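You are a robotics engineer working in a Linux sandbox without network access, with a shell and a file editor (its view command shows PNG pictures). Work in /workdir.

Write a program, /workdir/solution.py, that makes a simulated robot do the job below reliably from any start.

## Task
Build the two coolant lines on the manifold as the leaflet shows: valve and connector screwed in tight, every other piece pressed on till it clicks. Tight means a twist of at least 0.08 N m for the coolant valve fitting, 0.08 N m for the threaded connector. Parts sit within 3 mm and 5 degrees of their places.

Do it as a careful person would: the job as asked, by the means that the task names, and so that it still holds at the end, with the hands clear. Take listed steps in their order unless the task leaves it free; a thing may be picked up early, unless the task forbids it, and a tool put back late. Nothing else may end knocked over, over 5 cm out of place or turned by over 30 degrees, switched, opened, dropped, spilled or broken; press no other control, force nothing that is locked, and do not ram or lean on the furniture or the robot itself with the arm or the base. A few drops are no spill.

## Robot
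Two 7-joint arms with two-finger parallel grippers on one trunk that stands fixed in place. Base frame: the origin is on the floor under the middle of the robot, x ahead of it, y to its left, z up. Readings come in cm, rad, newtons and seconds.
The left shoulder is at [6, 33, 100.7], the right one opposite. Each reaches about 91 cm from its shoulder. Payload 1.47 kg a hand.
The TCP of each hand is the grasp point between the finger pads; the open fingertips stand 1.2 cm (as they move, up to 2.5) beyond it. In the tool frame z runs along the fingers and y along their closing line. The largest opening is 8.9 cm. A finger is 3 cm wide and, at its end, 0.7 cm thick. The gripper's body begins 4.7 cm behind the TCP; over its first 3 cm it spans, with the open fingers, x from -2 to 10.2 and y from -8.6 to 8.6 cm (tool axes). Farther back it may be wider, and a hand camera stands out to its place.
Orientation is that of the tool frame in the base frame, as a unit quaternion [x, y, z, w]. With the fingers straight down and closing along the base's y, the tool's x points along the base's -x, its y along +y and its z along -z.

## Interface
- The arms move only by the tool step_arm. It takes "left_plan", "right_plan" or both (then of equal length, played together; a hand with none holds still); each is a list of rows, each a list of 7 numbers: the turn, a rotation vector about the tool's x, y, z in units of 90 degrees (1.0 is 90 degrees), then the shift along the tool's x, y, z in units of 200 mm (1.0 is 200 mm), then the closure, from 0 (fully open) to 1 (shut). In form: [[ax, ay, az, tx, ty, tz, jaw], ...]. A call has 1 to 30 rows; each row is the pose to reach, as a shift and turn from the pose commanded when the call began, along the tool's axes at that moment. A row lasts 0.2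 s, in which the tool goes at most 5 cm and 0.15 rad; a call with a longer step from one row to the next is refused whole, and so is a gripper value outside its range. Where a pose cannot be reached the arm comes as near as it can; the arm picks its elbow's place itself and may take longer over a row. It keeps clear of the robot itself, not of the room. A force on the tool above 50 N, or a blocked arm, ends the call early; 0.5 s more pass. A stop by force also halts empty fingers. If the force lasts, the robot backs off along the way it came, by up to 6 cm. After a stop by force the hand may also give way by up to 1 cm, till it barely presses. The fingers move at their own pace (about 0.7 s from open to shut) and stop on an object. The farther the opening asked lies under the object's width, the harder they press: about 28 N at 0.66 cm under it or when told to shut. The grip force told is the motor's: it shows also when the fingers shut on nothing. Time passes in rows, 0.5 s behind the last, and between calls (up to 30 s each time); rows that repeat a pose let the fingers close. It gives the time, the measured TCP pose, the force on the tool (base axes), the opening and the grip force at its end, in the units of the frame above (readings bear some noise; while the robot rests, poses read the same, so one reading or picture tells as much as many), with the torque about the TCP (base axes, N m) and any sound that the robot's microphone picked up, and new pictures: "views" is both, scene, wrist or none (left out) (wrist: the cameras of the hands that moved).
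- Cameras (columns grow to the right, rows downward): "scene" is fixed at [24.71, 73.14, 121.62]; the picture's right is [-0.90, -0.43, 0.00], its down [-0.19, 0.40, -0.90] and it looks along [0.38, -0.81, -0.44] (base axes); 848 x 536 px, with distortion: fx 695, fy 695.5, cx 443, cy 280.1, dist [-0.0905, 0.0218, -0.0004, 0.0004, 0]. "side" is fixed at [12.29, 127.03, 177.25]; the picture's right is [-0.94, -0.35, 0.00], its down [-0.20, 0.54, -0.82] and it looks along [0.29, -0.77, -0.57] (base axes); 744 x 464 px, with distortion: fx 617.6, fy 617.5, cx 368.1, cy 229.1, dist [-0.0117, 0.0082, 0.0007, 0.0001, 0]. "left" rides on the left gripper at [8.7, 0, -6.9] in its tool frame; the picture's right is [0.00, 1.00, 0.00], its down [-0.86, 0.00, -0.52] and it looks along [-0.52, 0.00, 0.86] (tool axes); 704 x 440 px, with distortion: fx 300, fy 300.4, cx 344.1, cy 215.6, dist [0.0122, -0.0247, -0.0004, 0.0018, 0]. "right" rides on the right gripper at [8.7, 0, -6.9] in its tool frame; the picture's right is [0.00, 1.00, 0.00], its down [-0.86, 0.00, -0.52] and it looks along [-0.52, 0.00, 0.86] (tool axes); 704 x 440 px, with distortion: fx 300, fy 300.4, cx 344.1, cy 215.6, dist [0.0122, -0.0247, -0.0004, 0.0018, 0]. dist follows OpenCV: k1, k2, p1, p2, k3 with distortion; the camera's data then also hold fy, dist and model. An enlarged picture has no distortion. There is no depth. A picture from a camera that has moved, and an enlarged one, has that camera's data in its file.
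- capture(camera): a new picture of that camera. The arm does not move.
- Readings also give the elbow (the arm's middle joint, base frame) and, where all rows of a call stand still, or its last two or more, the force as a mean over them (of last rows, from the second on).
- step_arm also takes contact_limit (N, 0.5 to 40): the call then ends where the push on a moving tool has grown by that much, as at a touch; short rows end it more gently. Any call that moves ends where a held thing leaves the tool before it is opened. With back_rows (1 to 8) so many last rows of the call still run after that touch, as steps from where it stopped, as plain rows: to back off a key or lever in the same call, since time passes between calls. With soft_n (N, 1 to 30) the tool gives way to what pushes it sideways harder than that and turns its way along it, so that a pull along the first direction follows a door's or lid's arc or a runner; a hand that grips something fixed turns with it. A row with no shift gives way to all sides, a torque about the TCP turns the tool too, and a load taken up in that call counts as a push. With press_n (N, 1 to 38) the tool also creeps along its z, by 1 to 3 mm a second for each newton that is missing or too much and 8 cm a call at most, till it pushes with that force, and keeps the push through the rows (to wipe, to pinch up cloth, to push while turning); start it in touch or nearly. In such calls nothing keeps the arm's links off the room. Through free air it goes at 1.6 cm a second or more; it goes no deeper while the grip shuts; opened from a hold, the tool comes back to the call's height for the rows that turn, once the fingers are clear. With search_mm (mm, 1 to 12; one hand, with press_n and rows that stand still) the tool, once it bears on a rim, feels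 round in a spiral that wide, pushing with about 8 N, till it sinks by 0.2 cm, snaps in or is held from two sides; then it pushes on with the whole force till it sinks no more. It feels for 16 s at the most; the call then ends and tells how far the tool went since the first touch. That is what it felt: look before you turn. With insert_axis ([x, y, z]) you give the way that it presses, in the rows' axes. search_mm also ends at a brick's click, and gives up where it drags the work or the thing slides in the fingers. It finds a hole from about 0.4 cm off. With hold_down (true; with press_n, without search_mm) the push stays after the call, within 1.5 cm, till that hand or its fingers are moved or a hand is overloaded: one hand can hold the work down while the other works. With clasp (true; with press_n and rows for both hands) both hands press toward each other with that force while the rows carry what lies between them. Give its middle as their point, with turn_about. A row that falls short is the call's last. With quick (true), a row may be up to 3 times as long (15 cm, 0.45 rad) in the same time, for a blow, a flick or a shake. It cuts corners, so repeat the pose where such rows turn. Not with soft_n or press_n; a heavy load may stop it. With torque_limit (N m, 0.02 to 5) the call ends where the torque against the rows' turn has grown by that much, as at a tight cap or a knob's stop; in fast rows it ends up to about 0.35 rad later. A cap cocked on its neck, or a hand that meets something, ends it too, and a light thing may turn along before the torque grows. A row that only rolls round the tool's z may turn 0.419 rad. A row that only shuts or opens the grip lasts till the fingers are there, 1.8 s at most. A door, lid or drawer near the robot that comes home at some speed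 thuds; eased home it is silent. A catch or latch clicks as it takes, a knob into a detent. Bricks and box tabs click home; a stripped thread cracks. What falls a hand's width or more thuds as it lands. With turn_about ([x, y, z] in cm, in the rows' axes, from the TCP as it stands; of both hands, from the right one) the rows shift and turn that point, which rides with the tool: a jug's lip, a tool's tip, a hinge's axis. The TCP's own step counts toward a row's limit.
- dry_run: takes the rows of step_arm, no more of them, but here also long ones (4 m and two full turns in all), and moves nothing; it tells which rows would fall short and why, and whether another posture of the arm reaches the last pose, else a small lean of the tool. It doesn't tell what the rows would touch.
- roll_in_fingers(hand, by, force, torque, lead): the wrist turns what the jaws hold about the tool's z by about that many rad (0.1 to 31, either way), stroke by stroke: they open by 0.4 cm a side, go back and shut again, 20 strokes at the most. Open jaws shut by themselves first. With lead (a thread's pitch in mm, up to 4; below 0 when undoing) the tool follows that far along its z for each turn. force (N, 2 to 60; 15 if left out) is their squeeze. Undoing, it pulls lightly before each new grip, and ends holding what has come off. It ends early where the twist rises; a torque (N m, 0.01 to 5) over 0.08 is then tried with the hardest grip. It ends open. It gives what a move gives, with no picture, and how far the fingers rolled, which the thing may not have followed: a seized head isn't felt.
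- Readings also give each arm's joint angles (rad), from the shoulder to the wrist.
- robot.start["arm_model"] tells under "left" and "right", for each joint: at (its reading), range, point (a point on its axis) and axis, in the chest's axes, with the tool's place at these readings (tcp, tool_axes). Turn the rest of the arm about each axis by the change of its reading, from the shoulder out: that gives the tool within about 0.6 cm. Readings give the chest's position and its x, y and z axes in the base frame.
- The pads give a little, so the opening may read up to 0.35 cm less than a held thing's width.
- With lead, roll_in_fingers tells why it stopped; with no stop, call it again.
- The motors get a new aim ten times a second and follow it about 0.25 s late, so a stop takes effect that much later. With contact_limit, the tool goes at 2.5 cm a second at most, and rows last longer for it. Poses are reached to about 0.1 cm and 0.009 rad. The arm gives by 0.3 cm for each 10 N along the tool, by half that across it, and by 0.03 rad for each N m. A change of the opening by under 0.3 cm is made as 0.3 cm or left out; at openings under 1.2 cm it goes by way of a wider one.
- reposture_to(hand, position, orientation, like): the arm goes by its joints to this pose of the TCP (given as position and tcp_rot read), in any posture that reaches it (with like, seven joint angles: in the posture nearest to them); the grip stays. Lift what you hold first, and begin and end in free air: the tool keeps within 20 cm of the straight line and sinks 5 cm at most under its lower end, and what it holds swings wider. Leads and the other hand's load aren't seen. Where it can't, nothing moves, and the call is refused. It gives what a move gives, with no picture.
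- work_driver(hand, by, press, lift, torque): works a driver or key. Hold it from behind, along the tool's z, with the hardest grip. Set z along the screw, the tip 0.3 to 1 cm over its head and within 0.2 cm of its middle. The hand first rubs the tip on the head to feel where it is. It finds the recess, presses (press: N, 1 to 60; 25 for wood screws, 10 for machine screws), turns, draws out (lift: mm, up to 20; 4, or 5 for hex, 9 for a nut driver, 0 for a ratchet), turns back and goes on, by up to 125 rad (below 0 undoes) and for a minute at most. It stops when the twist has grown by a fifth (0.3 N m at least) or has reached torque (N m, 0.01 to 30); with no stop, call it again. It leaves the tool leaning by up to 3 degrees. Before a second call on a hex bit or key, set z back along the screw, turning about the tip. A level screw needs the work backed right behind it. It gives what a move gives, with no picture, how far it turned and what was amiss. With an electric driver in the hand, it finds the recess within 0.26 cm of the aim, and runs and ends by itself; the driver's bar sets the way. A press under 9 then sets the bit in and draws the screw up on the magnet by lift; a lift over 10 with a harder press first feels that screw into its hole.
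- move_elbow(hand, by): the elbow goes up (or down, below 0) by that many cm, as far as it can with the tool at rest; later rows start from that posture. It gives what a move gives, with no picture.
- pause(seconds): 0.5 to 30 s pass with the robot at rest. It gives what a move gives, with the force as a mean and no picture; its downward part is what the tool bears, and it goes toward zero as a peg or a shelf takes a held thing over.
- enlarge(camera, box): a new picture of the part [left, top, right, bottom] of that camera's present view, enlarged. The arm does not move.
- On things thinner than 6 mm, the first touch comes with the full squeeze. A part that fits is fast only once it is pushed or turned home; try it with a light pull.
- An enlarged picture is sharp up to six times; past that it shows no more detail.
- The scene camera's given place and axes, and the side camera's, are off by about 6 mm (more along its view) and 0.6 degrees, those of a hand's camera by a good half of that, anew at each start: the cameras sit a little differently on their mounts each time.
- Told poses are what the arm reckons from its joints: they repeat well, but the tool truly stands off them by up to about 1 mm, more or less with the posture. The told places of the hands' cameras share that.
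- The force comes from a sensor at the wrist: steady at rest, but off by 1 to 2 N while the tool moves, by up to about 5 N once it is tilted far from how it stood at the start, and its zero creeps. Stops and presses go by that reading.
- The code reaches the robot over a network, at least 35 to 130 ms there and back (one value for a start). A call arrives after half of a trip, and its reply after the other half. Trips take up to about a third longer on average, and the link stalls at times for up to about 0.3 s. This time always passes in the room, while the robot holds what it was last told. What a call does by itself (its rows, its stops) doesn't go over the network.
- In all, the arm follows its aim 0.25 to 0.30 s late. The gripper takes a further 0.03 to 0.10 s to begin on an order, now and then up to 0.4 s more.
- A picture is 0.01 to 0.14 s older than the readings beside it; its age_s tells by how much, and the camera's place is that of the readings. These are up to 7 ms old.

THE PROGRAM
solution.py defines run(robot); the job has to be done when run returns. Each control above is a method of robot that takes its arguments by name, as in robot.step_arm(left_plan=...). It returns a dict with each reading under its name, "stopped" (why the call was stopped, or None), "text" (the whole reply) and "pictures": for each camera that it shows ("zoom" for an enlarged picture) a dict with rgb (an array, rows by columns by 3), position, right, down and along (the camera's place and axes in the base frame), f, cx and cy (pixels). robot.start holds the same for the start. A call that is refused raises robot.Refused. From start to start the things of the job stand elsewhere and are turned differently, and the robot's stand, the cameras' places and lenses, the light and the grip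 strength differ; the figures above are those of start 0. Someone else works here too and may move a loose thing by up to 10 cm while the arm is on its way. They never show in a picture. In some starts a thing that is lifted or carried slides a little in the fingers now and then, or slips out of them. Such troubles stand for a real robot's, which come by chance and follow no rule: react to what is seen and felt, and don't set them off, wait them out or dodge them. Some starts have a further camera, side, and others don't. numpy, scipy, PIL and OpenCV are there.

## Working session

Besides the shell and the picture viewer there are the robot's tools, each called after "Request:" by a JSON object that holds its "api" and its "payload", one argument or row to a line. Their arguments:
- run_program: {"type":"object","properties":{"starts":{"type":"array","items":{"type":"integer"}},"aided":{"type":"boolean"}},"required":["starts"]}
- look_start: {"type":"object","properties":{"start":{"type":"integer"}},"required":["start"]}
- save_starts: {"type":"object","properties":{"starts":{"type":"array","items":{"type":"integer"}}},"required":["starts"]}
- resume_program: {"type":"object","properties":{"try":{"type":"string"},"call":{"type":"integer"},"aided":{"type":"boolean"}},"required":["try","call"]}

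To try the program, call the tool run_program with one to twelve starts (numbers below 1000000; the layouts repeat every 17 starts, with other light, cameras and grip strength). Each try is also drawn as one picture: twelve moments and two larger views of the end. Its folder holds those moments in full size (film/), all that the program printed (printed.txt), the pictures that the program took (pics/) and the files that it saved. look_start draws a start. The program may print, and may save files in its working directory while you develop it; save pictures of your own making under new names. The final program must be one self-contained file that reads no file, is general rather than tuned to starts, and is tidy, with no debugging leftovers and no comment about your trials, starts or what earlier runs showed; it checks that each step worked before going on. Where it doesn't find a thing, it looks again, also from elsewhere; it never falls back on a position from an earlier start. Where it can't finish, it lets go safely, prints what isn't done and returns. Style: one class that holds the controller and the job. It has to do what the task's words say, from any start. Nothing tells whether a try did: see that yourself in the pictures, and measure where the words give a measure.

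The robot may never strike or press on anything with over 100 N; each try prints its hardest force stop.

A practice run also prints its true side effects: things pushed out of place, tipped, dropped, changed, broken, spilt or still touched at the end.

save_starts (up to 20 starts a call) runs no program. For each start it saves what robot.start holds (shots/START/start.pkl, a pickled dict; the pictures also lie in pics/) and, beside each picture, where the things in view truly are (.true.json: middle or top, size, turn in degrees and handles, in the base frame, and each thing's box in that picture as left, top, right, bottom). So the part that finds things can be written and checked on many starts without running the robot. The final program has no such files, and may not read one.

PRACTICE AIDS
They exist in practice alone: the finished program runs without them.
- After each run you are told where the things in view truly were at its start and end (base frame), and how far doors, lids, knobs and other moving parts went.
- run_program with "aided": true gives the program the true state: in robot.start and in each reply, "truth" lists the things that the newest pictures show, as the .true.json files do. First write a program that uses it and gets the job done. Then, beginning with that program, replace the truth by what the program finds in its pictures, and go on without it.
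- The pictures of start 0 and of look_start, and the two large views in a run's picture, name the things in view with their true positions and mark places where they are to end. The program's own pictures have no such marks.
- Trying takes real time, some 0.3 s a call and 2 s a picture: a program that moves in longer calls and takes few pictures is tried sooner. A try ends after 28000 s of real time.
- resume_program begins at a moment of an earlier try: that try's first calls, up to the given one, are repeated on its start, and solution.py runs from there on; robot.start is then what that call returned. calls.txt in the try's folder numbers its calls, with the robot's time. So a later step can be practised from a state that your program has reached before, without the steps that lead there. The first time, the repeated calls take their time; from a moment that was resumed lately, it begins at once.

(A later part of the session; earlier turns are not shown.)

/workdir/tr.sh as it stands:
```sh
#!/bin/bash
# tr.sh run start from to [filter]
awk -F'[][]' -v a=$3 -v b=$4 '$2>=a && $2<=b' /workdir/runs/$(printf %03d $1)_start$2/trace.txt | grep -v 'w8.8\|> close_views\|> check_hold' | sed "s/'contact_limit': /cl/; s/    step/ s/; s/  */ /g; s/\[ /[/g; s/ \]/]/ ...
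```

Request:
{"api": "run_program", "payload": {
  "starts": [1,3,7,8,9,10,11,12,13,14,15,16],
  "aided": true
}}

```text
start 1: the program ran to its end; ended at 1917 s after 972 calls; force stops 0; side effects: none; picture: runs/054_start1/film.png
truly, at the start (base frame, cm): coolant valve fitting middle [56.3, 18.9, 72.9], turned -36.0 degrees; threaded connector middle [57.2, -4.4, 73.0], turned 69.0 degrees; short hose piece middle [73.4, 11.2, 73.0], turned 24.0 degrees; two-way branch middle [80.6, 18.2, 72.9], turned 7.0 degrees; round nozzle middle [61.5, 3.9, 72.8], turned 82.0 degrees; round nozzle middle [57.5, -20.4, 72.8], turned 177.0 degrees; long hose piece middle [66.8, -5.8, 73.0], turned -60.0 degrees; flat nozzle middle [61.0, 10.2, 72.8], turned 169.0 degrees; hose board middle [68.5, -18.3, 73.0], turned -105.0 degrees; spares box middle [67.0, -32.8, 74.2], turned 4.0 degrees; knurled chuck nut middle [63.2, 41.7, 74.3], turned -90.0 degrees; hose board middle [66.6, 27.1, 73.0], turned -96.0 degrees; spares box middle [68.0, -41.8, 74.2], turned -3.0 degrees
truly, at the end (base frame, cm): coolant valve fitting middle [66.5, 8.8, 77.4], turned -90.0 degrees; threaded connector middle [67.0, 1.6, 76.5], turned 73.0 degrees; short hose piece middle [67.0, 1.6, 79.6], turned -37.0 degrees; two-way branch middle [67.0, 1.6, 83.1], turned 90.0 degrees; round nozzle middle [67.0, -0.4, 86.0], turned 176.0 degrees; round nozzle middle [67.0, 3.6, 86.0], turned 55.0 degrees; long hose piece middle [67.0, 8.8, 83.1], turned -109.0 degrees; flat nozzle middle [84.4, 9.9, 72.8], turned -33.0 degrees; knurled chuck nut middle [63.2, 41.7, 74.3], turned -90.0 degrees; spares box middle [67.0, -32.8, 74.2], turned 4.0 degrees; depth stop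 middle [69.8, 41.7, 74.5], turned -90.0 degrees; chuck parts board middle [69.0, 41.7, 73.2], turned -90.0 degrees; spares box middle [68.0, -41.8, 74.2], turned -3.0 degrees; hose board middle [68.5, -18.3, 73.0], turned -105.0 degrees; hose board middle [66.6, 27.1, 73.0], turned -96.0 degrees; long steel blank middle [75.6, 41.7, 77.2], turned -90.0 degrees
[816] Setback: the arm did not get through: stopped in row 5 (right hand): the held thing left the tool; the commanded pose is now the measured one.
[883] Setback: the fingers cannot get at the flat nozzle.
[929] Setback: the fingers cannot get at the flat nozzle.
[970] Setback: the fingers cannot get at the flat nozzle.
[972] Not done: flat nozzle
calls 972 clock 1916 cpu 262

start 3: the program ran to its end; ended at 1135 s after 572 calls; force stops 0; side effects: none; picture: runs/054_start3/film.png
truly, at the start (base frame, cm): coolant valve fitting middle [73.9, 11.1, 72.9], turned -41.0 degrees; threaded connector middle [69.7, -14.0, 73.0], turned 147.0 degrees; short hose piece middle [53.5, 13.8, 73.0], turned 158.0 degrees; two-way branch middle [54.1, -20.4, 72.9], turned 113.0 degrees; round nozzle middle [74.5, -10.4, 72.8], turned -81.0 degrees; round nozzle middle [71.8, -22.2, 72.8], turned 173.0 degrees; long hose piece middle [63.1, -35.0, 74.0], turned 167.0 degrees; flat nozzle middle [68.7, -8.8, 72.8], turned 119.0 degrees; knurled chuck nut middle [58.2, 26.7, 74.3], turned -90.0 degrees; hose board middle [64.2, 12.3, 73.0], turned -100.0 degrees; depth stop middle [64.8, 26.7, 74.5], turned -90.0 degrees; chuck parts board middle [64.0, 26.7, 73.2], turned -90.0 degrees; long steel blank middle [70.6, 26.7, 77.2], turned -90.0 degrees; hose board middle [61.3, -33.7, 73.0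], turned -102.0 degrees
truly, at the end (base frame, cm): coolant valve fitting middle [61.5, -6.2, 77.4], turned -90.0 degrees; threaded connector middle [62.7, -14.0, 76.9], turned 108.0 degrees; short hose piece middle [53.5, 13.8, 73.0], turned 158.0 degrees; two-way branch middle [54.1, -20.4, 72.9], turned 113.0 degrees; round nozzle middle [65.4, -22.7, 72.8], turned 44.0 degrees; round nozzle middle [71.8, -22.2, 72.8], turned 173.0 degrees; long hose piece middle [63.1, -35.0, 74.0], turned 167.0 degrees; flat nozzle middle [73.8, -0.4, 72.8], turned -2.0 degrees; spares box middle [62.0, -47.8, 74.2], turned 4.0 degrees; knurled chuck nut middle [58.2, 26.7, 74.3], turned -90.0 degrees; hose board middle [61.3, -33.7, 73.0], turned -102.0 degrees; spares box middle [63.0, -56.8, 74.2], turned -3.0 degrees; depth stop middle [64.8, 26.7, 74.5], turned -90.0 degrees; chuck parts board middle [64.0, 26.7, 73.2], turned -90.0 degrees; long steel blank middle [70.6, 26.7, 77.2], turned -90.0 degrees; collet board middle [64.0, 58.7, 72.9], turned -90.0 degrees
[436] Setback: the connector does not stand in its place.
[479] Setback: the connector is not to be found.
[523] Setback: the connector is not to be found.
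[570] Setback: the connector is not to be found.
[572] Not done: connector, short hose, branch, round nozzle, round nozzle, long hose, flat nozzle
calls 572 clock 1135 cpu 180

start 7: the program ran to its end; ended at 1201 s after 574 calls; force stops 0; side effects: cl fork on the floor; picture: runs/054_start7/film.png
truly, at the start (base frame, cm): coolant valve fitting middle [60.4, -43.7, 72.9], turned 101.0 degrees; threaded connector middle [64.4, -31.4, 73.0], turned 99.0 degrees; short hose piece middle [72.8, -13.3, 73.0], turned 37.0 degrees; two-way branch middle [60.0, -29.2, 72.9], turned -100.0 degrees; round nozzle middle [73.0, -30.8, 72.8], turned 15.0 degrees; round nozzle middle [46.6, -54.7, 73.8], turned 39.0 degrees; long hose piece middle [50.3, -50.1, 73.5], turned 120.0 degrees; flat nozzle middle [52.3, -20.7, 72.8], turned -139.0 degrees; hose board middle [44.8, -57.1, 73.0], turned -131.0 degrees; coolant line leaflet middle [70.5, -54.5, 86.7], turned -135.0 degrees; hose board middle [67.0, -20.7, 73.0], turned -135.0 degrees; spares box middle [24.2, -63.5, 74.2], turned -41.0 degrees; knurled chuck nut middle [74.2, -8.1, 74.3], turned -135.0 degrees; spares box middle [33.1, -73.0, 74.2], turned -47.0 degrees; depth stop middle [78.8, -12.8, 74.5], turned -135.0 degrees
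truly, at the end (base frame, cm): coolant valve fitting middle [53.3, -33.7, 77.4], turned -138.0 degrees; threaded connector middle [48.5, -39.2, 76.5], turned 30.0 degrees; short hose piece middle [48.5, -39.2, 79.6], turned -44.0 degrees; two-way branch middle [0.9, -35.7, 0.9], turned 97.0 degrees; round nozzle middle [73.0, -30.8, 72.8], turned 15.0 degrees; round nozzle middle [66.9, -21.0, 73.8], turned -1.0 degrees; long hose piece middle [50.3, -50.1, 73.5], turned 120.0 degrees; flat nozzle middle [52.3, -20.7, 72.8], turned -139.0 degrees; hose board middle [44.8, -57.1, 73.0], turned -131.0 degrees; coolant line leaflet middle [70.5, -54.5, 86.7], turned -135.0 degrees; spares box middle [24.2, -63.5, 74.2], turned -41.0 degrees
[412] Setback: the branch is not where it was.
[471] Setback: the arm did not get through: stopped in row 8 (right hand): the held thing left the tool; the commanded pose is now the measured one.
[512] Setback: the branch is not to be found.
[571] Setback: the branch is not to be found.
[574] Not done: branch, round nozzle, round nozzle, long hose, flat nozzle
calls 574 clock 1200 cpu 207

start 8: the program ran to its end; ended at 2443 s after 1267 calls; force stops 0; side effects: none; picture: runs/054_start8/film.png
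truly, at the start (base frame, cm): coolant valve fitting middle [64.3, 4.4, 72.9], turned 70.0 degrees; threaded connector middle [74.4, -13.5, 73.0], turned 2.0 degrees; short hose piece middle [53.1, 18.1, 74.0], turned -60.0 degrees; two-way branch middle [74.0, 19.4, 72.9], turned 176.0 degrees; round nozzle middle [60.4, 21.6, 73.8], turned -81.0 degrees; round nozzle middle [80.1, -20.9, 72.8], turned -29.0 degrees; long hose piece middle [70.0, -11.9, 73.0], turned 13.0 degrees; flat nozzle middle [72.5, -6.4, 72.8], turned -81.0 degrees; knurled chuck nut middle [58.2, 31.7, 74.3], turned -90.0 degrees; hose board middle [71.5, -25.0, 73.0], turned -83.0 degrees; depth stop middle [64.8, 31.7, 74.5], turned -90.0 degrees; hose board middle [60.1, 19.1, 73.0], turned -91.0 degrees; chuck parts board middle [64.0, 31.7, 73.2], turned -90.0 degrees; spares box middle [62.0, -42.8, 74.2], turned 4.0 degrees; long steel blank middle [70.6, 31.7, 77.2], turned -90.0 degrees; spares box middle [75.0, -43.3, 74.2], turned -2.0 degrees
truly, at the end (base frame, cm): coolant valve fitting middle [61.5, -1.2, 77.4], turned -89.0 degrees; threaded connector middle [62.0, -8.4, 76.5], turned 23.0 degrees; short hose piece middle [62.0, -8.4, 79.6], turned 176.0 degrees; two-way branch middle [62.0, -8.4, 83.1], turned 93.0 degrees; round nozzle middle [62.1, -10.4, 86.0], turned -139.0 degrees; round nozzle middle [61.9, -6.4, 86.0], turned -132.0 degrees; long hose piece middle [62.0, -1.2, 83.1], turned 32.0 degrees; flat nozzle middle [62.0, -1.2, 87.8], turned 91.0 degrees; knurled chuck nut middle [58.2, 31.7, 74.3], turned -90.0 degrees; spares box middle [62.0, -42.8, 74.2], turned 4.0 degrees; depth stop middle [64.8, 31.7, 74.5], turned -90.0 degrees; spares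 box middle [63.0, -51.8, 74.2], turned -3.0 degrees; chuck parts board middle [64.0, 31.7, 73.2], turned -90.0 degrees; long steel blank middle [70.6, 31.7, 77.2], turned -90.0 degrees; hose board middle [60.1, 19.1, 73.0], turned -91.0 degrees
[207] Setback: the long hose is not where it was.
[729] Setback: the fingers cannot get at the round nozzle.
[855] Setback: the fingers cannot get at the round nozzle.
[901] Setback: the fingers cannot get at the round nozzle.
[1267] Both coolant lines are built.
calls 1267 clock 2443 cpu 284

start 9: the program ran to its end; ended at 2265 s after 1166 calls; force stops 0; side effects: none; picture: runs/054_start9/film.png
truly, at the start (base frame, cm): coolant valve fitting middle [45.8, -30.6, 72.9], turned -44.0 degrees; threaded connector middle [46.2, -52.9, 73.2], turned -80.0 degrees; short hose piece middle [73.7, -32.3, 73.0], turned -173.0 degrees; two-way branch middle [45.1, -43.8, 72.9], turned -111.0 degrees; round nozzle middle [47.0, -25.7, 72.8], turned 135.0 degrees; round nozzle middle [44.1, -63.7, 72.8], turned -73.0 degrees; long hose piece middle [47.7, -57.8, 73.0], turned 103.0 degrees; flat nozzle middle [60.8, -34.3, 72.8], turned -16.0 degrees; hose board middle [35.8, -53.1, 73.0], turned -139.0 degrees; spares box middle [24.2, -63.5, 74.2], turned -41.0 degrees; knurled chuck nut middle [74.2, -8.1, 74.3], turned -135.0 degrees; hose board middle [67.0, -20.7, 73.0], turned -135.0 degrees; spares box middle [33.1, -73.0, 74.2], turned -47.0 degrees; coolant line leaflet middle [70.9, -53.1, 86.7], turned -135.0 degrees; spares box middle [18.6, -70.6, 74.2], turned -48.0 degrees; depth stop middle [78.8, -12.8, 74.5], turned -135.0 degrees
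truly, at the end (base frame, cm): coolant valve fitting middle [53.3, -33.7, 77.4], turned -134.0 degrees; threaded connector middle [66.8, -20.8, 74.0], turned 44.0 degrees; short hose piece middle [73.7, -32.3, 73.0], turned -173.0 degrees; two-way branch middle [54.2, -51.1, 72.9], turned -45.0 degrees; round nozzle middle [47.0, -25.7, 72.8], turned 135.0 degrees; round nozzle middle [35.7, -52.6, 73.8], turned 87.0 degrees; long hose piece middle [61.8, -44.0, 73.0], turned -134.0 degrees; flat nozzle middle [66.6, -36.2, 72.8], turned 43.0 degrees; hose board middle [35.8, -53.1, 73.0], turned -139.0 degrees; coolant line leaflet middle [71.0, -53.1, 86.7], turned -135.0 degrees; spares box middle [24.2, -63.5, 74.2], turned -41.0 degrees
[211] Setback: the valve is not held in a way that fits.
[476] Setback: the connector is not where it was.
[703] Setback: the fingers cannot get at the connector.
[931] Setback: the fingers cannot get at the connector.
[1162] Setback: the fingers cannot get at the connector.
[1166] Not done: connector, short hose, branch, round nozzle, round nozzle, long hose, flat nozzle
calls 1166 clock 2265 cpu 348

start 10: the program ran to its end; ended at 1118 s after 535 calls; force stops 0; side effects: none; picture: runs/054_start10/film.png
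truly, at the start (base frame, cm): coolant valve fitting middle [69.5, -1.0, 73.9], turned 99.0 degrees; threaded connector middle [73.9, -15.6, 73.0], turned -20.0 degrees; short hose piece middle [70.2, -5.8, 73.0], turned -179.0 degrees; two-way branch middle [82.6, 21.5, 73.1], turned -77.0 degrees; round nozzle middle [57.8, 9.5, 72.8], turned -179.0 degrees; round nozzle middle [78.3, -18.9, 72.8], turned -81.0 degrees; long hose piece middle [67.4, -26.8, 73.0], turned -121.0 degrees; flat nozzle middle [79.5, -12.5, 72.8], turned -120.0 degrees; hose board middle [65.0, -16.5, 73.0], turned -87.0 degrees; spares box middle [67.0, -32.8, 74.2], turned 4.0 degrees; spares box middle [68.0, -41.8, 74.2], turned -3.0 degrees
truly, at the end (base frame, cm): coolant valve fitting middle [74.3, 24.8, 73.9], turned -91.0 degrees; threaded connector middle [64.9, -16.6, 74.0], turned -90.0 degrees; short hose piece middle [70.2, -5.8, 73.0], turned -179.0 degrees; two-way branch middle [60.4, 20.8, 72.9], turned -90.0 degrees; round nozzle middle [57.8, 9.5, 72.8], turned -179.0 degrees; round nozzle middle [78.3, -18.9, 72.8], turned -81.0 degrees; long hose piece middle [67.4, -26.8, 73.0], turned -121.0 degrees; flat nozzle middle [79.5, -12.5, 72.8], turned -120.0 degrees; knurled chuck nut middle [63.2, 41.7, 74.3], turned -90.0 degrees; spares box middle [67.0, -32.8, 74.2], turned 4.0 degrees; depth stop middle [69.8, 41.7, 74.5], turned -90.0 degrees; hose board middle [65.0, -16.5, 73.0], turned -87.0 degrees; chuck parts board middle [69.0, 41.7, 73.2], turned -90.0 degrees; spares box middle [68.0, -41.8, 74.2], turned -3.0 degrees; long steel blank middle [75.6, 41.7, 77.2], turned -90.0 degrees
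[332] Setback: the fingers met something beside the valve.
[395] Setback: the fingers met something beside the valve.
[464] Setback: the fingers met something beside the valve.
[531] Setback: the fingers met something beside the valve.
[535] Not done: valve, connector, short hose, branch, round nozzle, round nozzle, long hose, flat nozzle
calls 535 clock 1118 cpu 296

start 11: the program ran to its end; ended at 1893 s after 946 calls; force stops 0; side effects: none; picture: runs/054_start11/film.png
truly, at the start (base frame, cm): coolant valve fitting middle [63.0, 24.9, 73.5], turned 92.0 degrees; threaded connector middle [75.6, -2.8, 73.0], turned -38.0 degrees; short hose piece middle [55.7, -4.1, 73.0], turned 123.0 degrees; two-way branch middle [71.6, -2.4, 72.9], turned -66.0 degrees; round nozzle middle [71.6, 2.2, 72.8], turned -59.0 degrees; round nozzle middle [76.8, -28.5, 72.8], turned -26.0 degrees; long hose piece middle [56.5, -24.0, 74.0], turned -118.0 degrees; flat nozzle middle [67.5, -21.3, 73.8], turned -52.0 degrees; hose board middle [62.2, -22.3, 73.0], turned -92.0 degrees; knurled chuck nut middle [58.2, 36.7, 74.3], turned -90.0 degrees; hose board middle [69.5, 19.4, 73.0], turned -70.0 degrees; depth stop middle [64.8, 36.7, 74.5], turned -90.0 degrees; spares box middle [62.0, -37.8, 74.2], turned 4.0 degrees; chuck parts board middle [64.0, 36.7, 73.2], turned -90.0 degrees; long steel blank middle [70.6, 36.7, 77.2], turned -90.0 degrees
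truly, at the end (base frame, cm): coolant valve fitting middle [61.5, 3.8, 77.4], turned -90.0 degrees; threaded connector middle [62.0, -3.4, 76.5], turned 75.0 degrees; short hose piece middle [62.0, -3.4, 79.6], turned 172.0 degrees; two-way branch middle [62.0, -3.4, 83.1], turned 90.0 degrees; round nozzle middle [62.0, -5.4, 86.0], turned 179.0 degrees; round nozzle middle [62.0, -1.4, 85.9], turned -143.0 degrees; long hose piece middle [62.0, 3.8, 83.1], turned -174.0 degrees; flat nozzle middle [62.0, 3.8, 87.8], turned 90.0 degrees; knurled chuck nut middle [58.2, 36.7, 74.3], turned -90.0 degrees; spares box middle [62.0, -37.8, 74.2], turned 4.0 degrees; depth stop middle [64.8, 36.7, 74.5], turned -90.0 degrees; chuck parts board middle [64.0, 36.7, 73.2], turned -90.0 degrees; hose board middle [62.2, -22.3, 73.0], turned -92.0 degrees; spares box middle [63.0, -46.8, 74.2], turned -3.0 degrees; long steel blank middle [70.6, 36.7, 77.2], turned -90.0 degrees
[240] Setback: the valve is not where it was.
[946] Both coolant lines are built.
calls 946 clock 1893 cpu 161

start 12: the program ran to its end; ended at 2026 s after 1035 calls; force stops 0; side effects: none; picture: runs/054_start12/film.png
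truly, at the start (base frame, cm): coolant valve fitting middle [68.2, -10.2, 72.9], turned -158.0 degrees; threaded connector middle [63.5, -19.4, 73.0], turned -73.0 degrees; short hose piece middle [53.4, 19.9, 73.4], turned 150.0 degrees; two-way branch middle [53.4, -13.2, 72.9], turned -1.0 degrees; round nozzle middle [62.9, 4.0, 72.8], turned -132.0 degrees; round nozzle middle [64.4, -24.0, 72.8], turned -31.0 degrees; long hose piece middle [72.6, -30.3, 73.0], turned 147.0 degrees; flat nozzle middle [77.1, -37.2, 72.8], turned -146.0 degrees; knurled chuck nut middle [58.2, 26.7, 74.3], turned -90.0 degrees; hose board middle [62.5, 13.1, 73.0], turned -87.0 degrees; depth stop middle [64.8, 26.7, 74.5], turned -90.0 degrees; chuck parts board middle [64.0, 26.7, 73.2], turned -90.0 degrees; long steel blank middle [70.6, 26.7, 77.2], turned -90.0 degrees; hose board middle [61.3, -32.0, 73.0], turned -86.0 degrees; spares box middle [62.0, -47.8, 74.2], turned 4.0 degrees
truly, at the end (base frame, cm): coolant valve fitting middle [61.5, -6.2, 77.4], turned -86.0 degrees; threaded connector middle [62.0, -13.4, 76.5], turned 64.0 degrees; short hose piece middle [62.0, -13.4, 79.6], turned 175.0 degrees; two-way branch middle [62.0, -13.4, 83.1], turned 91.0 degrees; round nozzle middle [62.0, -11.4, 86.0], turned -171.0 degrees; round nozzle middle [62.0, -15.4, 86.0], turned -11.0 degrees; long hose piece middle [62.0, -6.2, 83.1], turned 15.0 degrees; flat nozzle middle [62.0, -6.2, 87.8], turned 90.0 degrees; spares box middle [62.0, -47.8, 74.2], turned 4.0 degrees; knurled chuck nut middle [58.2, 26.7, 74.3], turned -90.0 degrees; hose board middle [61.3, -32.0, 73.0], turned -86.0 degrees; spares box middle [63.0, -56.8, 74.2], turned -3.0 degrees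; depth stop middle [64.8, 26.7, 74.5], turned -90.0 degrees; chuck parts board middle [64.0, 26.7, 73.2], turned -90.0 degrees; long steel blank middle [70.6, 26.7, 77.2], turned -90.0 degrees; collet board middle [64.0, 58.7, 72.9], turned -90.0 degrees
[181] Setback: the arm did not get through: stopped in row 8 (right hand): the held thing left the tool; the commanded pose is now the measured one.
[888] Setback: the flat nozzle has been moved.
[1035] Both coolant lines are built.
calls 1035 clock 2026 cpu 170

start 13: the program ran to its end; ended at 1792 s after 886 calls; force stops 0; side effects: none; picture: runs/054_start13/film.png
truly, at the start (base frame, cm): coolant valve fitting middle [74.1, 16.3, 73.3], turned -68.0 degrees; threaded connector middle [73.9, -24.9, 73.0], turned 0.0 degrees; short hose piece middle [65.1, 10.6, 73.4], turned -155.0 degrees; two-way branch middle [61.7, 19.0, 73.9], turned 108.0 degrees; round nozzle middle [59.8, 4.2, 72.8], turned 155.0 degrees; round nozzle middle [63.5, -17.0, 72.8], turned -121.0 degrees; long hose piece middle [53.4, -37.3, 73.0], turned 87.0 degrees; flat nozzle middle [71.0, -18.8, 72.8], turned 137.0 degrees; knurled chuck nut middle [58.2, 31.7, 74.3], turned -90.0 degrees; hose board middle [65.2, 19.0, 73.0], turned -93.0 degrees; depth stop middle [64.8, 31.7, 74.5], turned -90.0 degrees; chuck parts board middle [64.0, 31.7, 73.2], turned -90.0 degrees; long steel blank middle [70.6, 31.7, 77.2], turned -90.0 degrees; hose board middle [63.0, -28.5, 73.0], turned -95.0 degrees; spares box middle [62.0, -42.8, 74.2], turned 4.0 degrees
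truly, at the end (base frame, cm): coolant valve fitting middle [61.5, -1.2, 77.4], turned -91.0 degrees; threaded connector middle [62.0, -8.4, 76.5], turned -114.0 degrees; short hose piece middle [62.0, -8.4, 79.6], turned -131.0 degrees; two-way branch middle [62.0, -8.4, 83.1], turned 93.0 degrees; round nozzle middle [62.1, -10.4, 86.0], turned -97.0 degrees; round nozzle middle [61.9, -6.4, 86.0], turned 169.0 degrees; long hose piece middle [62.0, -1.2, 83.1], turned -178.0 degrees; flat nozzle middle [62.0, -1.2, 87.8], turned 90.0 degrees; knurled chuck nut middle [58.2, 31.7, 74.3], turned -90.0 degrees; spares box middle [62.0, -42.8, 74.2], turned 4.0 degrees; depth stop middle [64.8, 31.7, 74.5], turned -90.0 degrees; hose board middle [63.0, -28.5, 73.0], turned -95.0 degrees; spares box middle [63.0, -51.8, 74.2], turned -3.0 degrees; chuck parts board middle [64.0, 31.7, 73.2], turned -90.0 degrees; long steel blank middle [70.6, 31.7, 77.2], turned -90.0 degrees
[886] Both coolant lines are built.
calls 886 clock 1792 cpu 130

start 14: the program ran to its end; ended at 1877 s after 961 calls; force stops 0; side effects: none; picture: runs/054_start14/film.png
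truly, at the start (base frame, cm): coolant valve fitting middle [62.6, 16.4, 72.9], turned 22.0 degrees; threaded connector middle [61.4, -0.9, 73.0], turned 161.0 degrees; short hose piece middle [57.2, 35.5, 73.0], turned 75.0 degrees; two-way branch middle [76.9, -3.9, 72.9], turned -122.0 degrees; round nozzle middle [79.1, 33.1, 72.8], turned 59.0 degrees; round nozzle middle [65.4, -3.1, 72.8], turned 66.0 degrees; long hose piece middle [76.3, -22.8, 73.0], turned 86.0 degrees; flat nozzle middle [78.8, -16.3, 72.8], turned 11.0 degrees; knurled chuck nut middle [63.2, 41.7, 74.3], turned -90.0 degrees; depth stop middle [69.8, 41.7, 74.5], turned -90.0 degrees; hose board middle [67.7, 28.3, 73.0], turned -94.0 degrees; chuck parts board middle [69.0, 41.7, 73.2], turned -90.0 degrees; hose board middle [67.0, -17.3, 73.0], turned -90.0 degrees; long steel blank middle [75.6, 41.7, 77.2], turned -90.0 degrees; spares box middle [67.0, -32.8, 74.2], turned 4.0 degrees
truly, at the end (base frame, cm): coolant valve fitting middle [66.5, 8.8, 77.4], turned -88.0 degrees; threaded connector middle [67.0, 1.6, 76.5], turned 91.0 degrees; short hose piece middle [67.0, 1.6, 79.6], turned 169.0 degrees; two-way branch middle [67.0, 1.6, 83.1], turned 90.0 degrees; round nozzle middle [67.0, 3.6, 86.0], turned 118.0 degrees; round nozzle middle [67.0, -0.4, 86.0], turned -118.0 degrees; long hose piece middle [67.0, 8.8, 83.1], turned 162.0 degrees; flat nozzle middle [67.0, 8.8, 87.8], turned 90.0 degrees; knurled chuck nut middle [63.2, 41.7, 74.3], turned -90.0 degrees; spares box middle [67.0, -32.8, 74.2], turned 4.0 degrees; depth stop middle [69.8, 41.7, 74.5], turned -90.0 degrees; hose board middle [67.0, -17.3, 73.0], turned -90.0 degrees; chuck parts board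 middle [69.0, 41.7, 73.2], turned -90.0 degrees; spares box middle [68.0, -41.8, 74.2], turned -3.0 degrees; hose board middle [67.7, 28.3, 73.0], turned -94.0 degrees; long steel blank middle [75.6, 41.7, 77.2], turned -90.0 degrees
[961] Both coolant lines are built.
calls 961 clock 1877 cpu 177

start 15: the program ran to its end; ended at 2284 s after 1158 calls; force stops 0; side effects: none; picture: runs/054_start15/film.png
truly, at the start (base frame, cm): coolant valve fitting middle [73.4, 8.6, 72.9], turned 13.0 degrees; threaded connector middle [57.6, 6.1, 73.0], turned -122.0 degrees; short hose piece middle [60.2, 15.2, 73.0], turned 141.0 degrees; two-way branch middle [71.5, -3.6, 72.9], turned 104.0 degrees; round nozzle middle [76.7, 12.8, 72.8], turned -167.0 degrees; round nozzle middle [75.0, -26.6, 72.8], turned 41.0 degrees; long hose piece middle [64.6, -4.8, 73.0], turned -135.0 degrees; flat nozzle middle [61.3, 6.0, 72.8], turned 95.0 degrees; knurled chuck nut middle [63.2, 41.7, 74.3], turned -90.0 degrees; hose board middle [67.0, -17.3, 73.0], turned -90.0 degrees; hose board middle [67.0, 27.7, 73.0], turned -90.0 degrees; depth stop middle [69.8, 41.7, 74.5], turned -90.0 degrees; spares box middle [67.0, -32.8, 74.2], turned 4.0 degrees; chuck parts board middle [69.0, 41.7, 73.2], turned -90.0 degrees; long steel blank middle [75.6, 41.7, 77.2], turned -90.0 degrees
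truly, at the end (base frame, cm): coolant valve fitting middle [66.5, 8.8, 77.4], turned -87.0 degrees; threaded connector middle [67.0, 1.6, 76.5], turned 103.0 degrees; short hose piece middle [67.0, 1.6, 79.6], turned 169.0 degrees; two-way branch middle [67.0, 1.6, 83.1], turned 90.0 degrees; round nozzle middle [67.0, -0.4, 86.0], turned -166.0 degrees; round nozzle middle [67.0, 3.6, 86.0], turned 172.0 degrees; long hose piece middle [67.0, 8.8, 83.1], turned -2.0 degrees; flat nozzle middle [67.0, 8.8, 87.8], turned 90.0 degrees; knurled chuck nut middle [63.2, 41.7, 74.3], turned -90.0 degrees; spares box middle [67.0, -32.8, 74.2], turned 4.0 degrees; depth stop middle [69.8, 41.7, 74.5], turned -90.0 degrees; chuck parts board middle [69.0, 41.7, 73.2], turned -90.0 degrees; hose board middle [67.0, -17.3, 73.0], turned -90.0 degrees; spares box middle [68.0, -41.8, 74.2], turned -3.0 degrees; hose board middle [67.0, 27.7, 73.0], turned -90.0 degrees; long steel blank middle [75.6, 41.7, 77.2], turned -90.0 degrees
[287] Setback: the long hose is not where it was.
[425] Setback: the fingers met something beside the valve.
[1158] Both coolant lines are built.
calls 1158 clock 2284 cpu 286

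start 16: the program ran to its end; ended at 1728 s after 842 calls; force stops 0; side effects: none; picture: runs/054_start16/film.png
truly, at the start (base frame, cm): coolant valve fitting middle [54.7, 0.0, 72.9], turned 88.0 degrees; threaded connector middle [75.6, 9.2, 73.0], turned 55.0 degrees; short hose piece middle [72.9, -10.4, 73.0], turned 20.0 degrees; two-way branch middle [63.0, 15.9, 74.0], turned 140.0 degrees; round nozzle middle [77.1, 13.9, 72.8], turned -65.0 degrees; round nozzle middle [71.9, -3.9, 72.8], turned 152.0 degrees; long hose piece middle [56.7, -10.1, 73.0], turned 168.0 degrees; flat nozzle middle [58.9, -30.3, 72.9], turned 86.0 degrees; hose board middle [63.9, -23.1, 73.0], turned -115.0 degrees; spares box middle [62.0, -37.8, 74.2], turned 4.0 degrees; spares box middle [63.0, -46.8, 74.2], turned -3.0 degrees; spares box middle [75.0, -38.3, 74.2], turned -2.0 degrees; coolant line leaflet middle [86.9, -6.8, 86.7], turned -87.0 degrees; hose board middle [60.0, 17.4, 73.0], turned -86.0 degrees; spares box middle [75.5, -47.0, 74.2], turned 3.0 degrees
truly, at the end (base frame, cm): coolant valve fitting middle [61.5, 3.8, 77.4], turned -90.0 degrees; threaded connector middle [62.0, -3.4, 76.5], turned 91.0 degrees; short hose piece middle [62.0, -3.4, 79.6], turned -153.0 degrees; two-way branch middle [62.0, -3.4, 83.1], turned 90.0 degrees; round nozzle middle [62.0, -1.4, 85.9], turned -161.0 degrees; round nozzle middle [62.0, -5.3, 86.0], turned -153.0 degrees; long hose piece middle [62.0, 3.8, 83.1], turned -162.0 degrees; flat nozzle middle [62.0, 3.8, 87.8], turned 90.0 degrees; knurled chuck nut middle [58.2, 36.7, 74.3], turned -90.0 degrees; spares box middle [62.0, -37.8, 74.2], turned 4.0 degrees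; depth stop middle [64.8, 36.7, 74.5], turned -90.0 degrees; chuck parts board middle [64.0, 36.7, 73.2], turned -90.0 degrees; spares box middle [63.0, -46.8, 74.2], turned -3.0 degrees; hose board middle [63.9, -23.1, 73.0], turned -115.0 degrees; long steel blank middle [70.6, 36.7, 77.2], turned -90.0 degrees; hose board middle [60.0, 17.4, 73.0], turned -86.0 degrees
[842] Both coolant lines are built.
calls 842 clock 1728 cpu 134
```

```bash
cd /workdir; ls; wc -l src/*; cat mk.sh rs.sh ov.sh sh.sh
```

```text
an.py
benches.pkl
c1.py
dbg.py
dev.py
e1.py
e10.py
e11.py
e12.py
e13.py
e14.py
e15.py
e16.py
e2.py
e3.py
e4.py
e5.py
e6.py
e7.py
e8.py
e9.py
ed.py
kin0.py
kin1.py
mapv.py
mk.sh
mont.py
ov.sh
pics
rect.py
rs.sh
runs
sh.sh
shots
sim.py
solution.py
src
src_031
src_047
src_052
src_054
src_old
st.py
start0
t1.py
t10.py
t11.py
t12.py
t13.py
t14.py
t15.py
t16.py
t17.py
t18.py
t19.py
t2.py
t20.py
t21.py
t22.py
t23.py
t24.py
t25.py
t26.py
t27.py
t28.py
t3.py
t30.py
t31.py
t32.py
t33.py
t34.py
t35.py
t36.py
t37.py
t4.py
t5.py
t6.py
t7.py
t8.py
t9.py
tr.py
tr.sh
tt.sh
v
xlib.py
   245 src/a_core.py
   175 src/b_view.py
    96 src/c_parts.py
   240 src/d_fit.py
   170 src/e_map.py
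   181 src/f_grasp.py
  1046 src/g_class.py
  2153 total
#!/bin/bash
cd /workdir; if [ "$1" = final ]; then cat src/*.py > solution.py; else (cat src/*.py dbg.py; echo "${1}") > solution.py; fi; python -c "import ast;ast.parse(open('solution.py').read())"
#!/bin/bash
# rs.sh RUN START CALL [expfile] [settings]
cd /workdir; R=$(python -c "
import pickle,base64
print('RESUME=(%d,%r)'%($3,base64.b64encode(pickle.load(open('runs/%03d_start$2/log.pkl'%$1,'rb'))['states'][$3])))")
(cat src/*.py dbg.py; echo "$R"; [ -n "$4" ] && cat $4; echo "${5}") > solution.py; python -c "import ast;ast.parse(open('solution.py').read())"
#!/bin/bash
# overview: ov.sh RUN START FROM TO
/workdir/sh.sh $1 $2 $3 $4 '> (take|lay_down|set_on|press_on|nudge|recover|move_aside|uncover|turn_|screw|tighten)|!!|< examine|heard|< survey|search_mm' 400 | sed "s/'//g; s/ aim-p.*//; s/heard: snap heard: snap/SNAP/; s/score: //; s/, askew.*//" | cut -c1-${5:-130}
#!/bin/bash
# sh.sh RUN START FROM TO regex width : compact trace
/workdir/tr.sh $1 $2 $3 $4 "${5:-.}" 500 | sed 's/stopped in row [0-9]* ([a-z]* hand): //; s/np.float64//g; s/array//g; s/ cpu[0-9.]*//; s/ g2[78]\.[0-9]//; s/ g0\.[0-9]//; s/the force on the tool changed by as much as was asked/TOUCH/' | cut -c1-${6:-200}
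```

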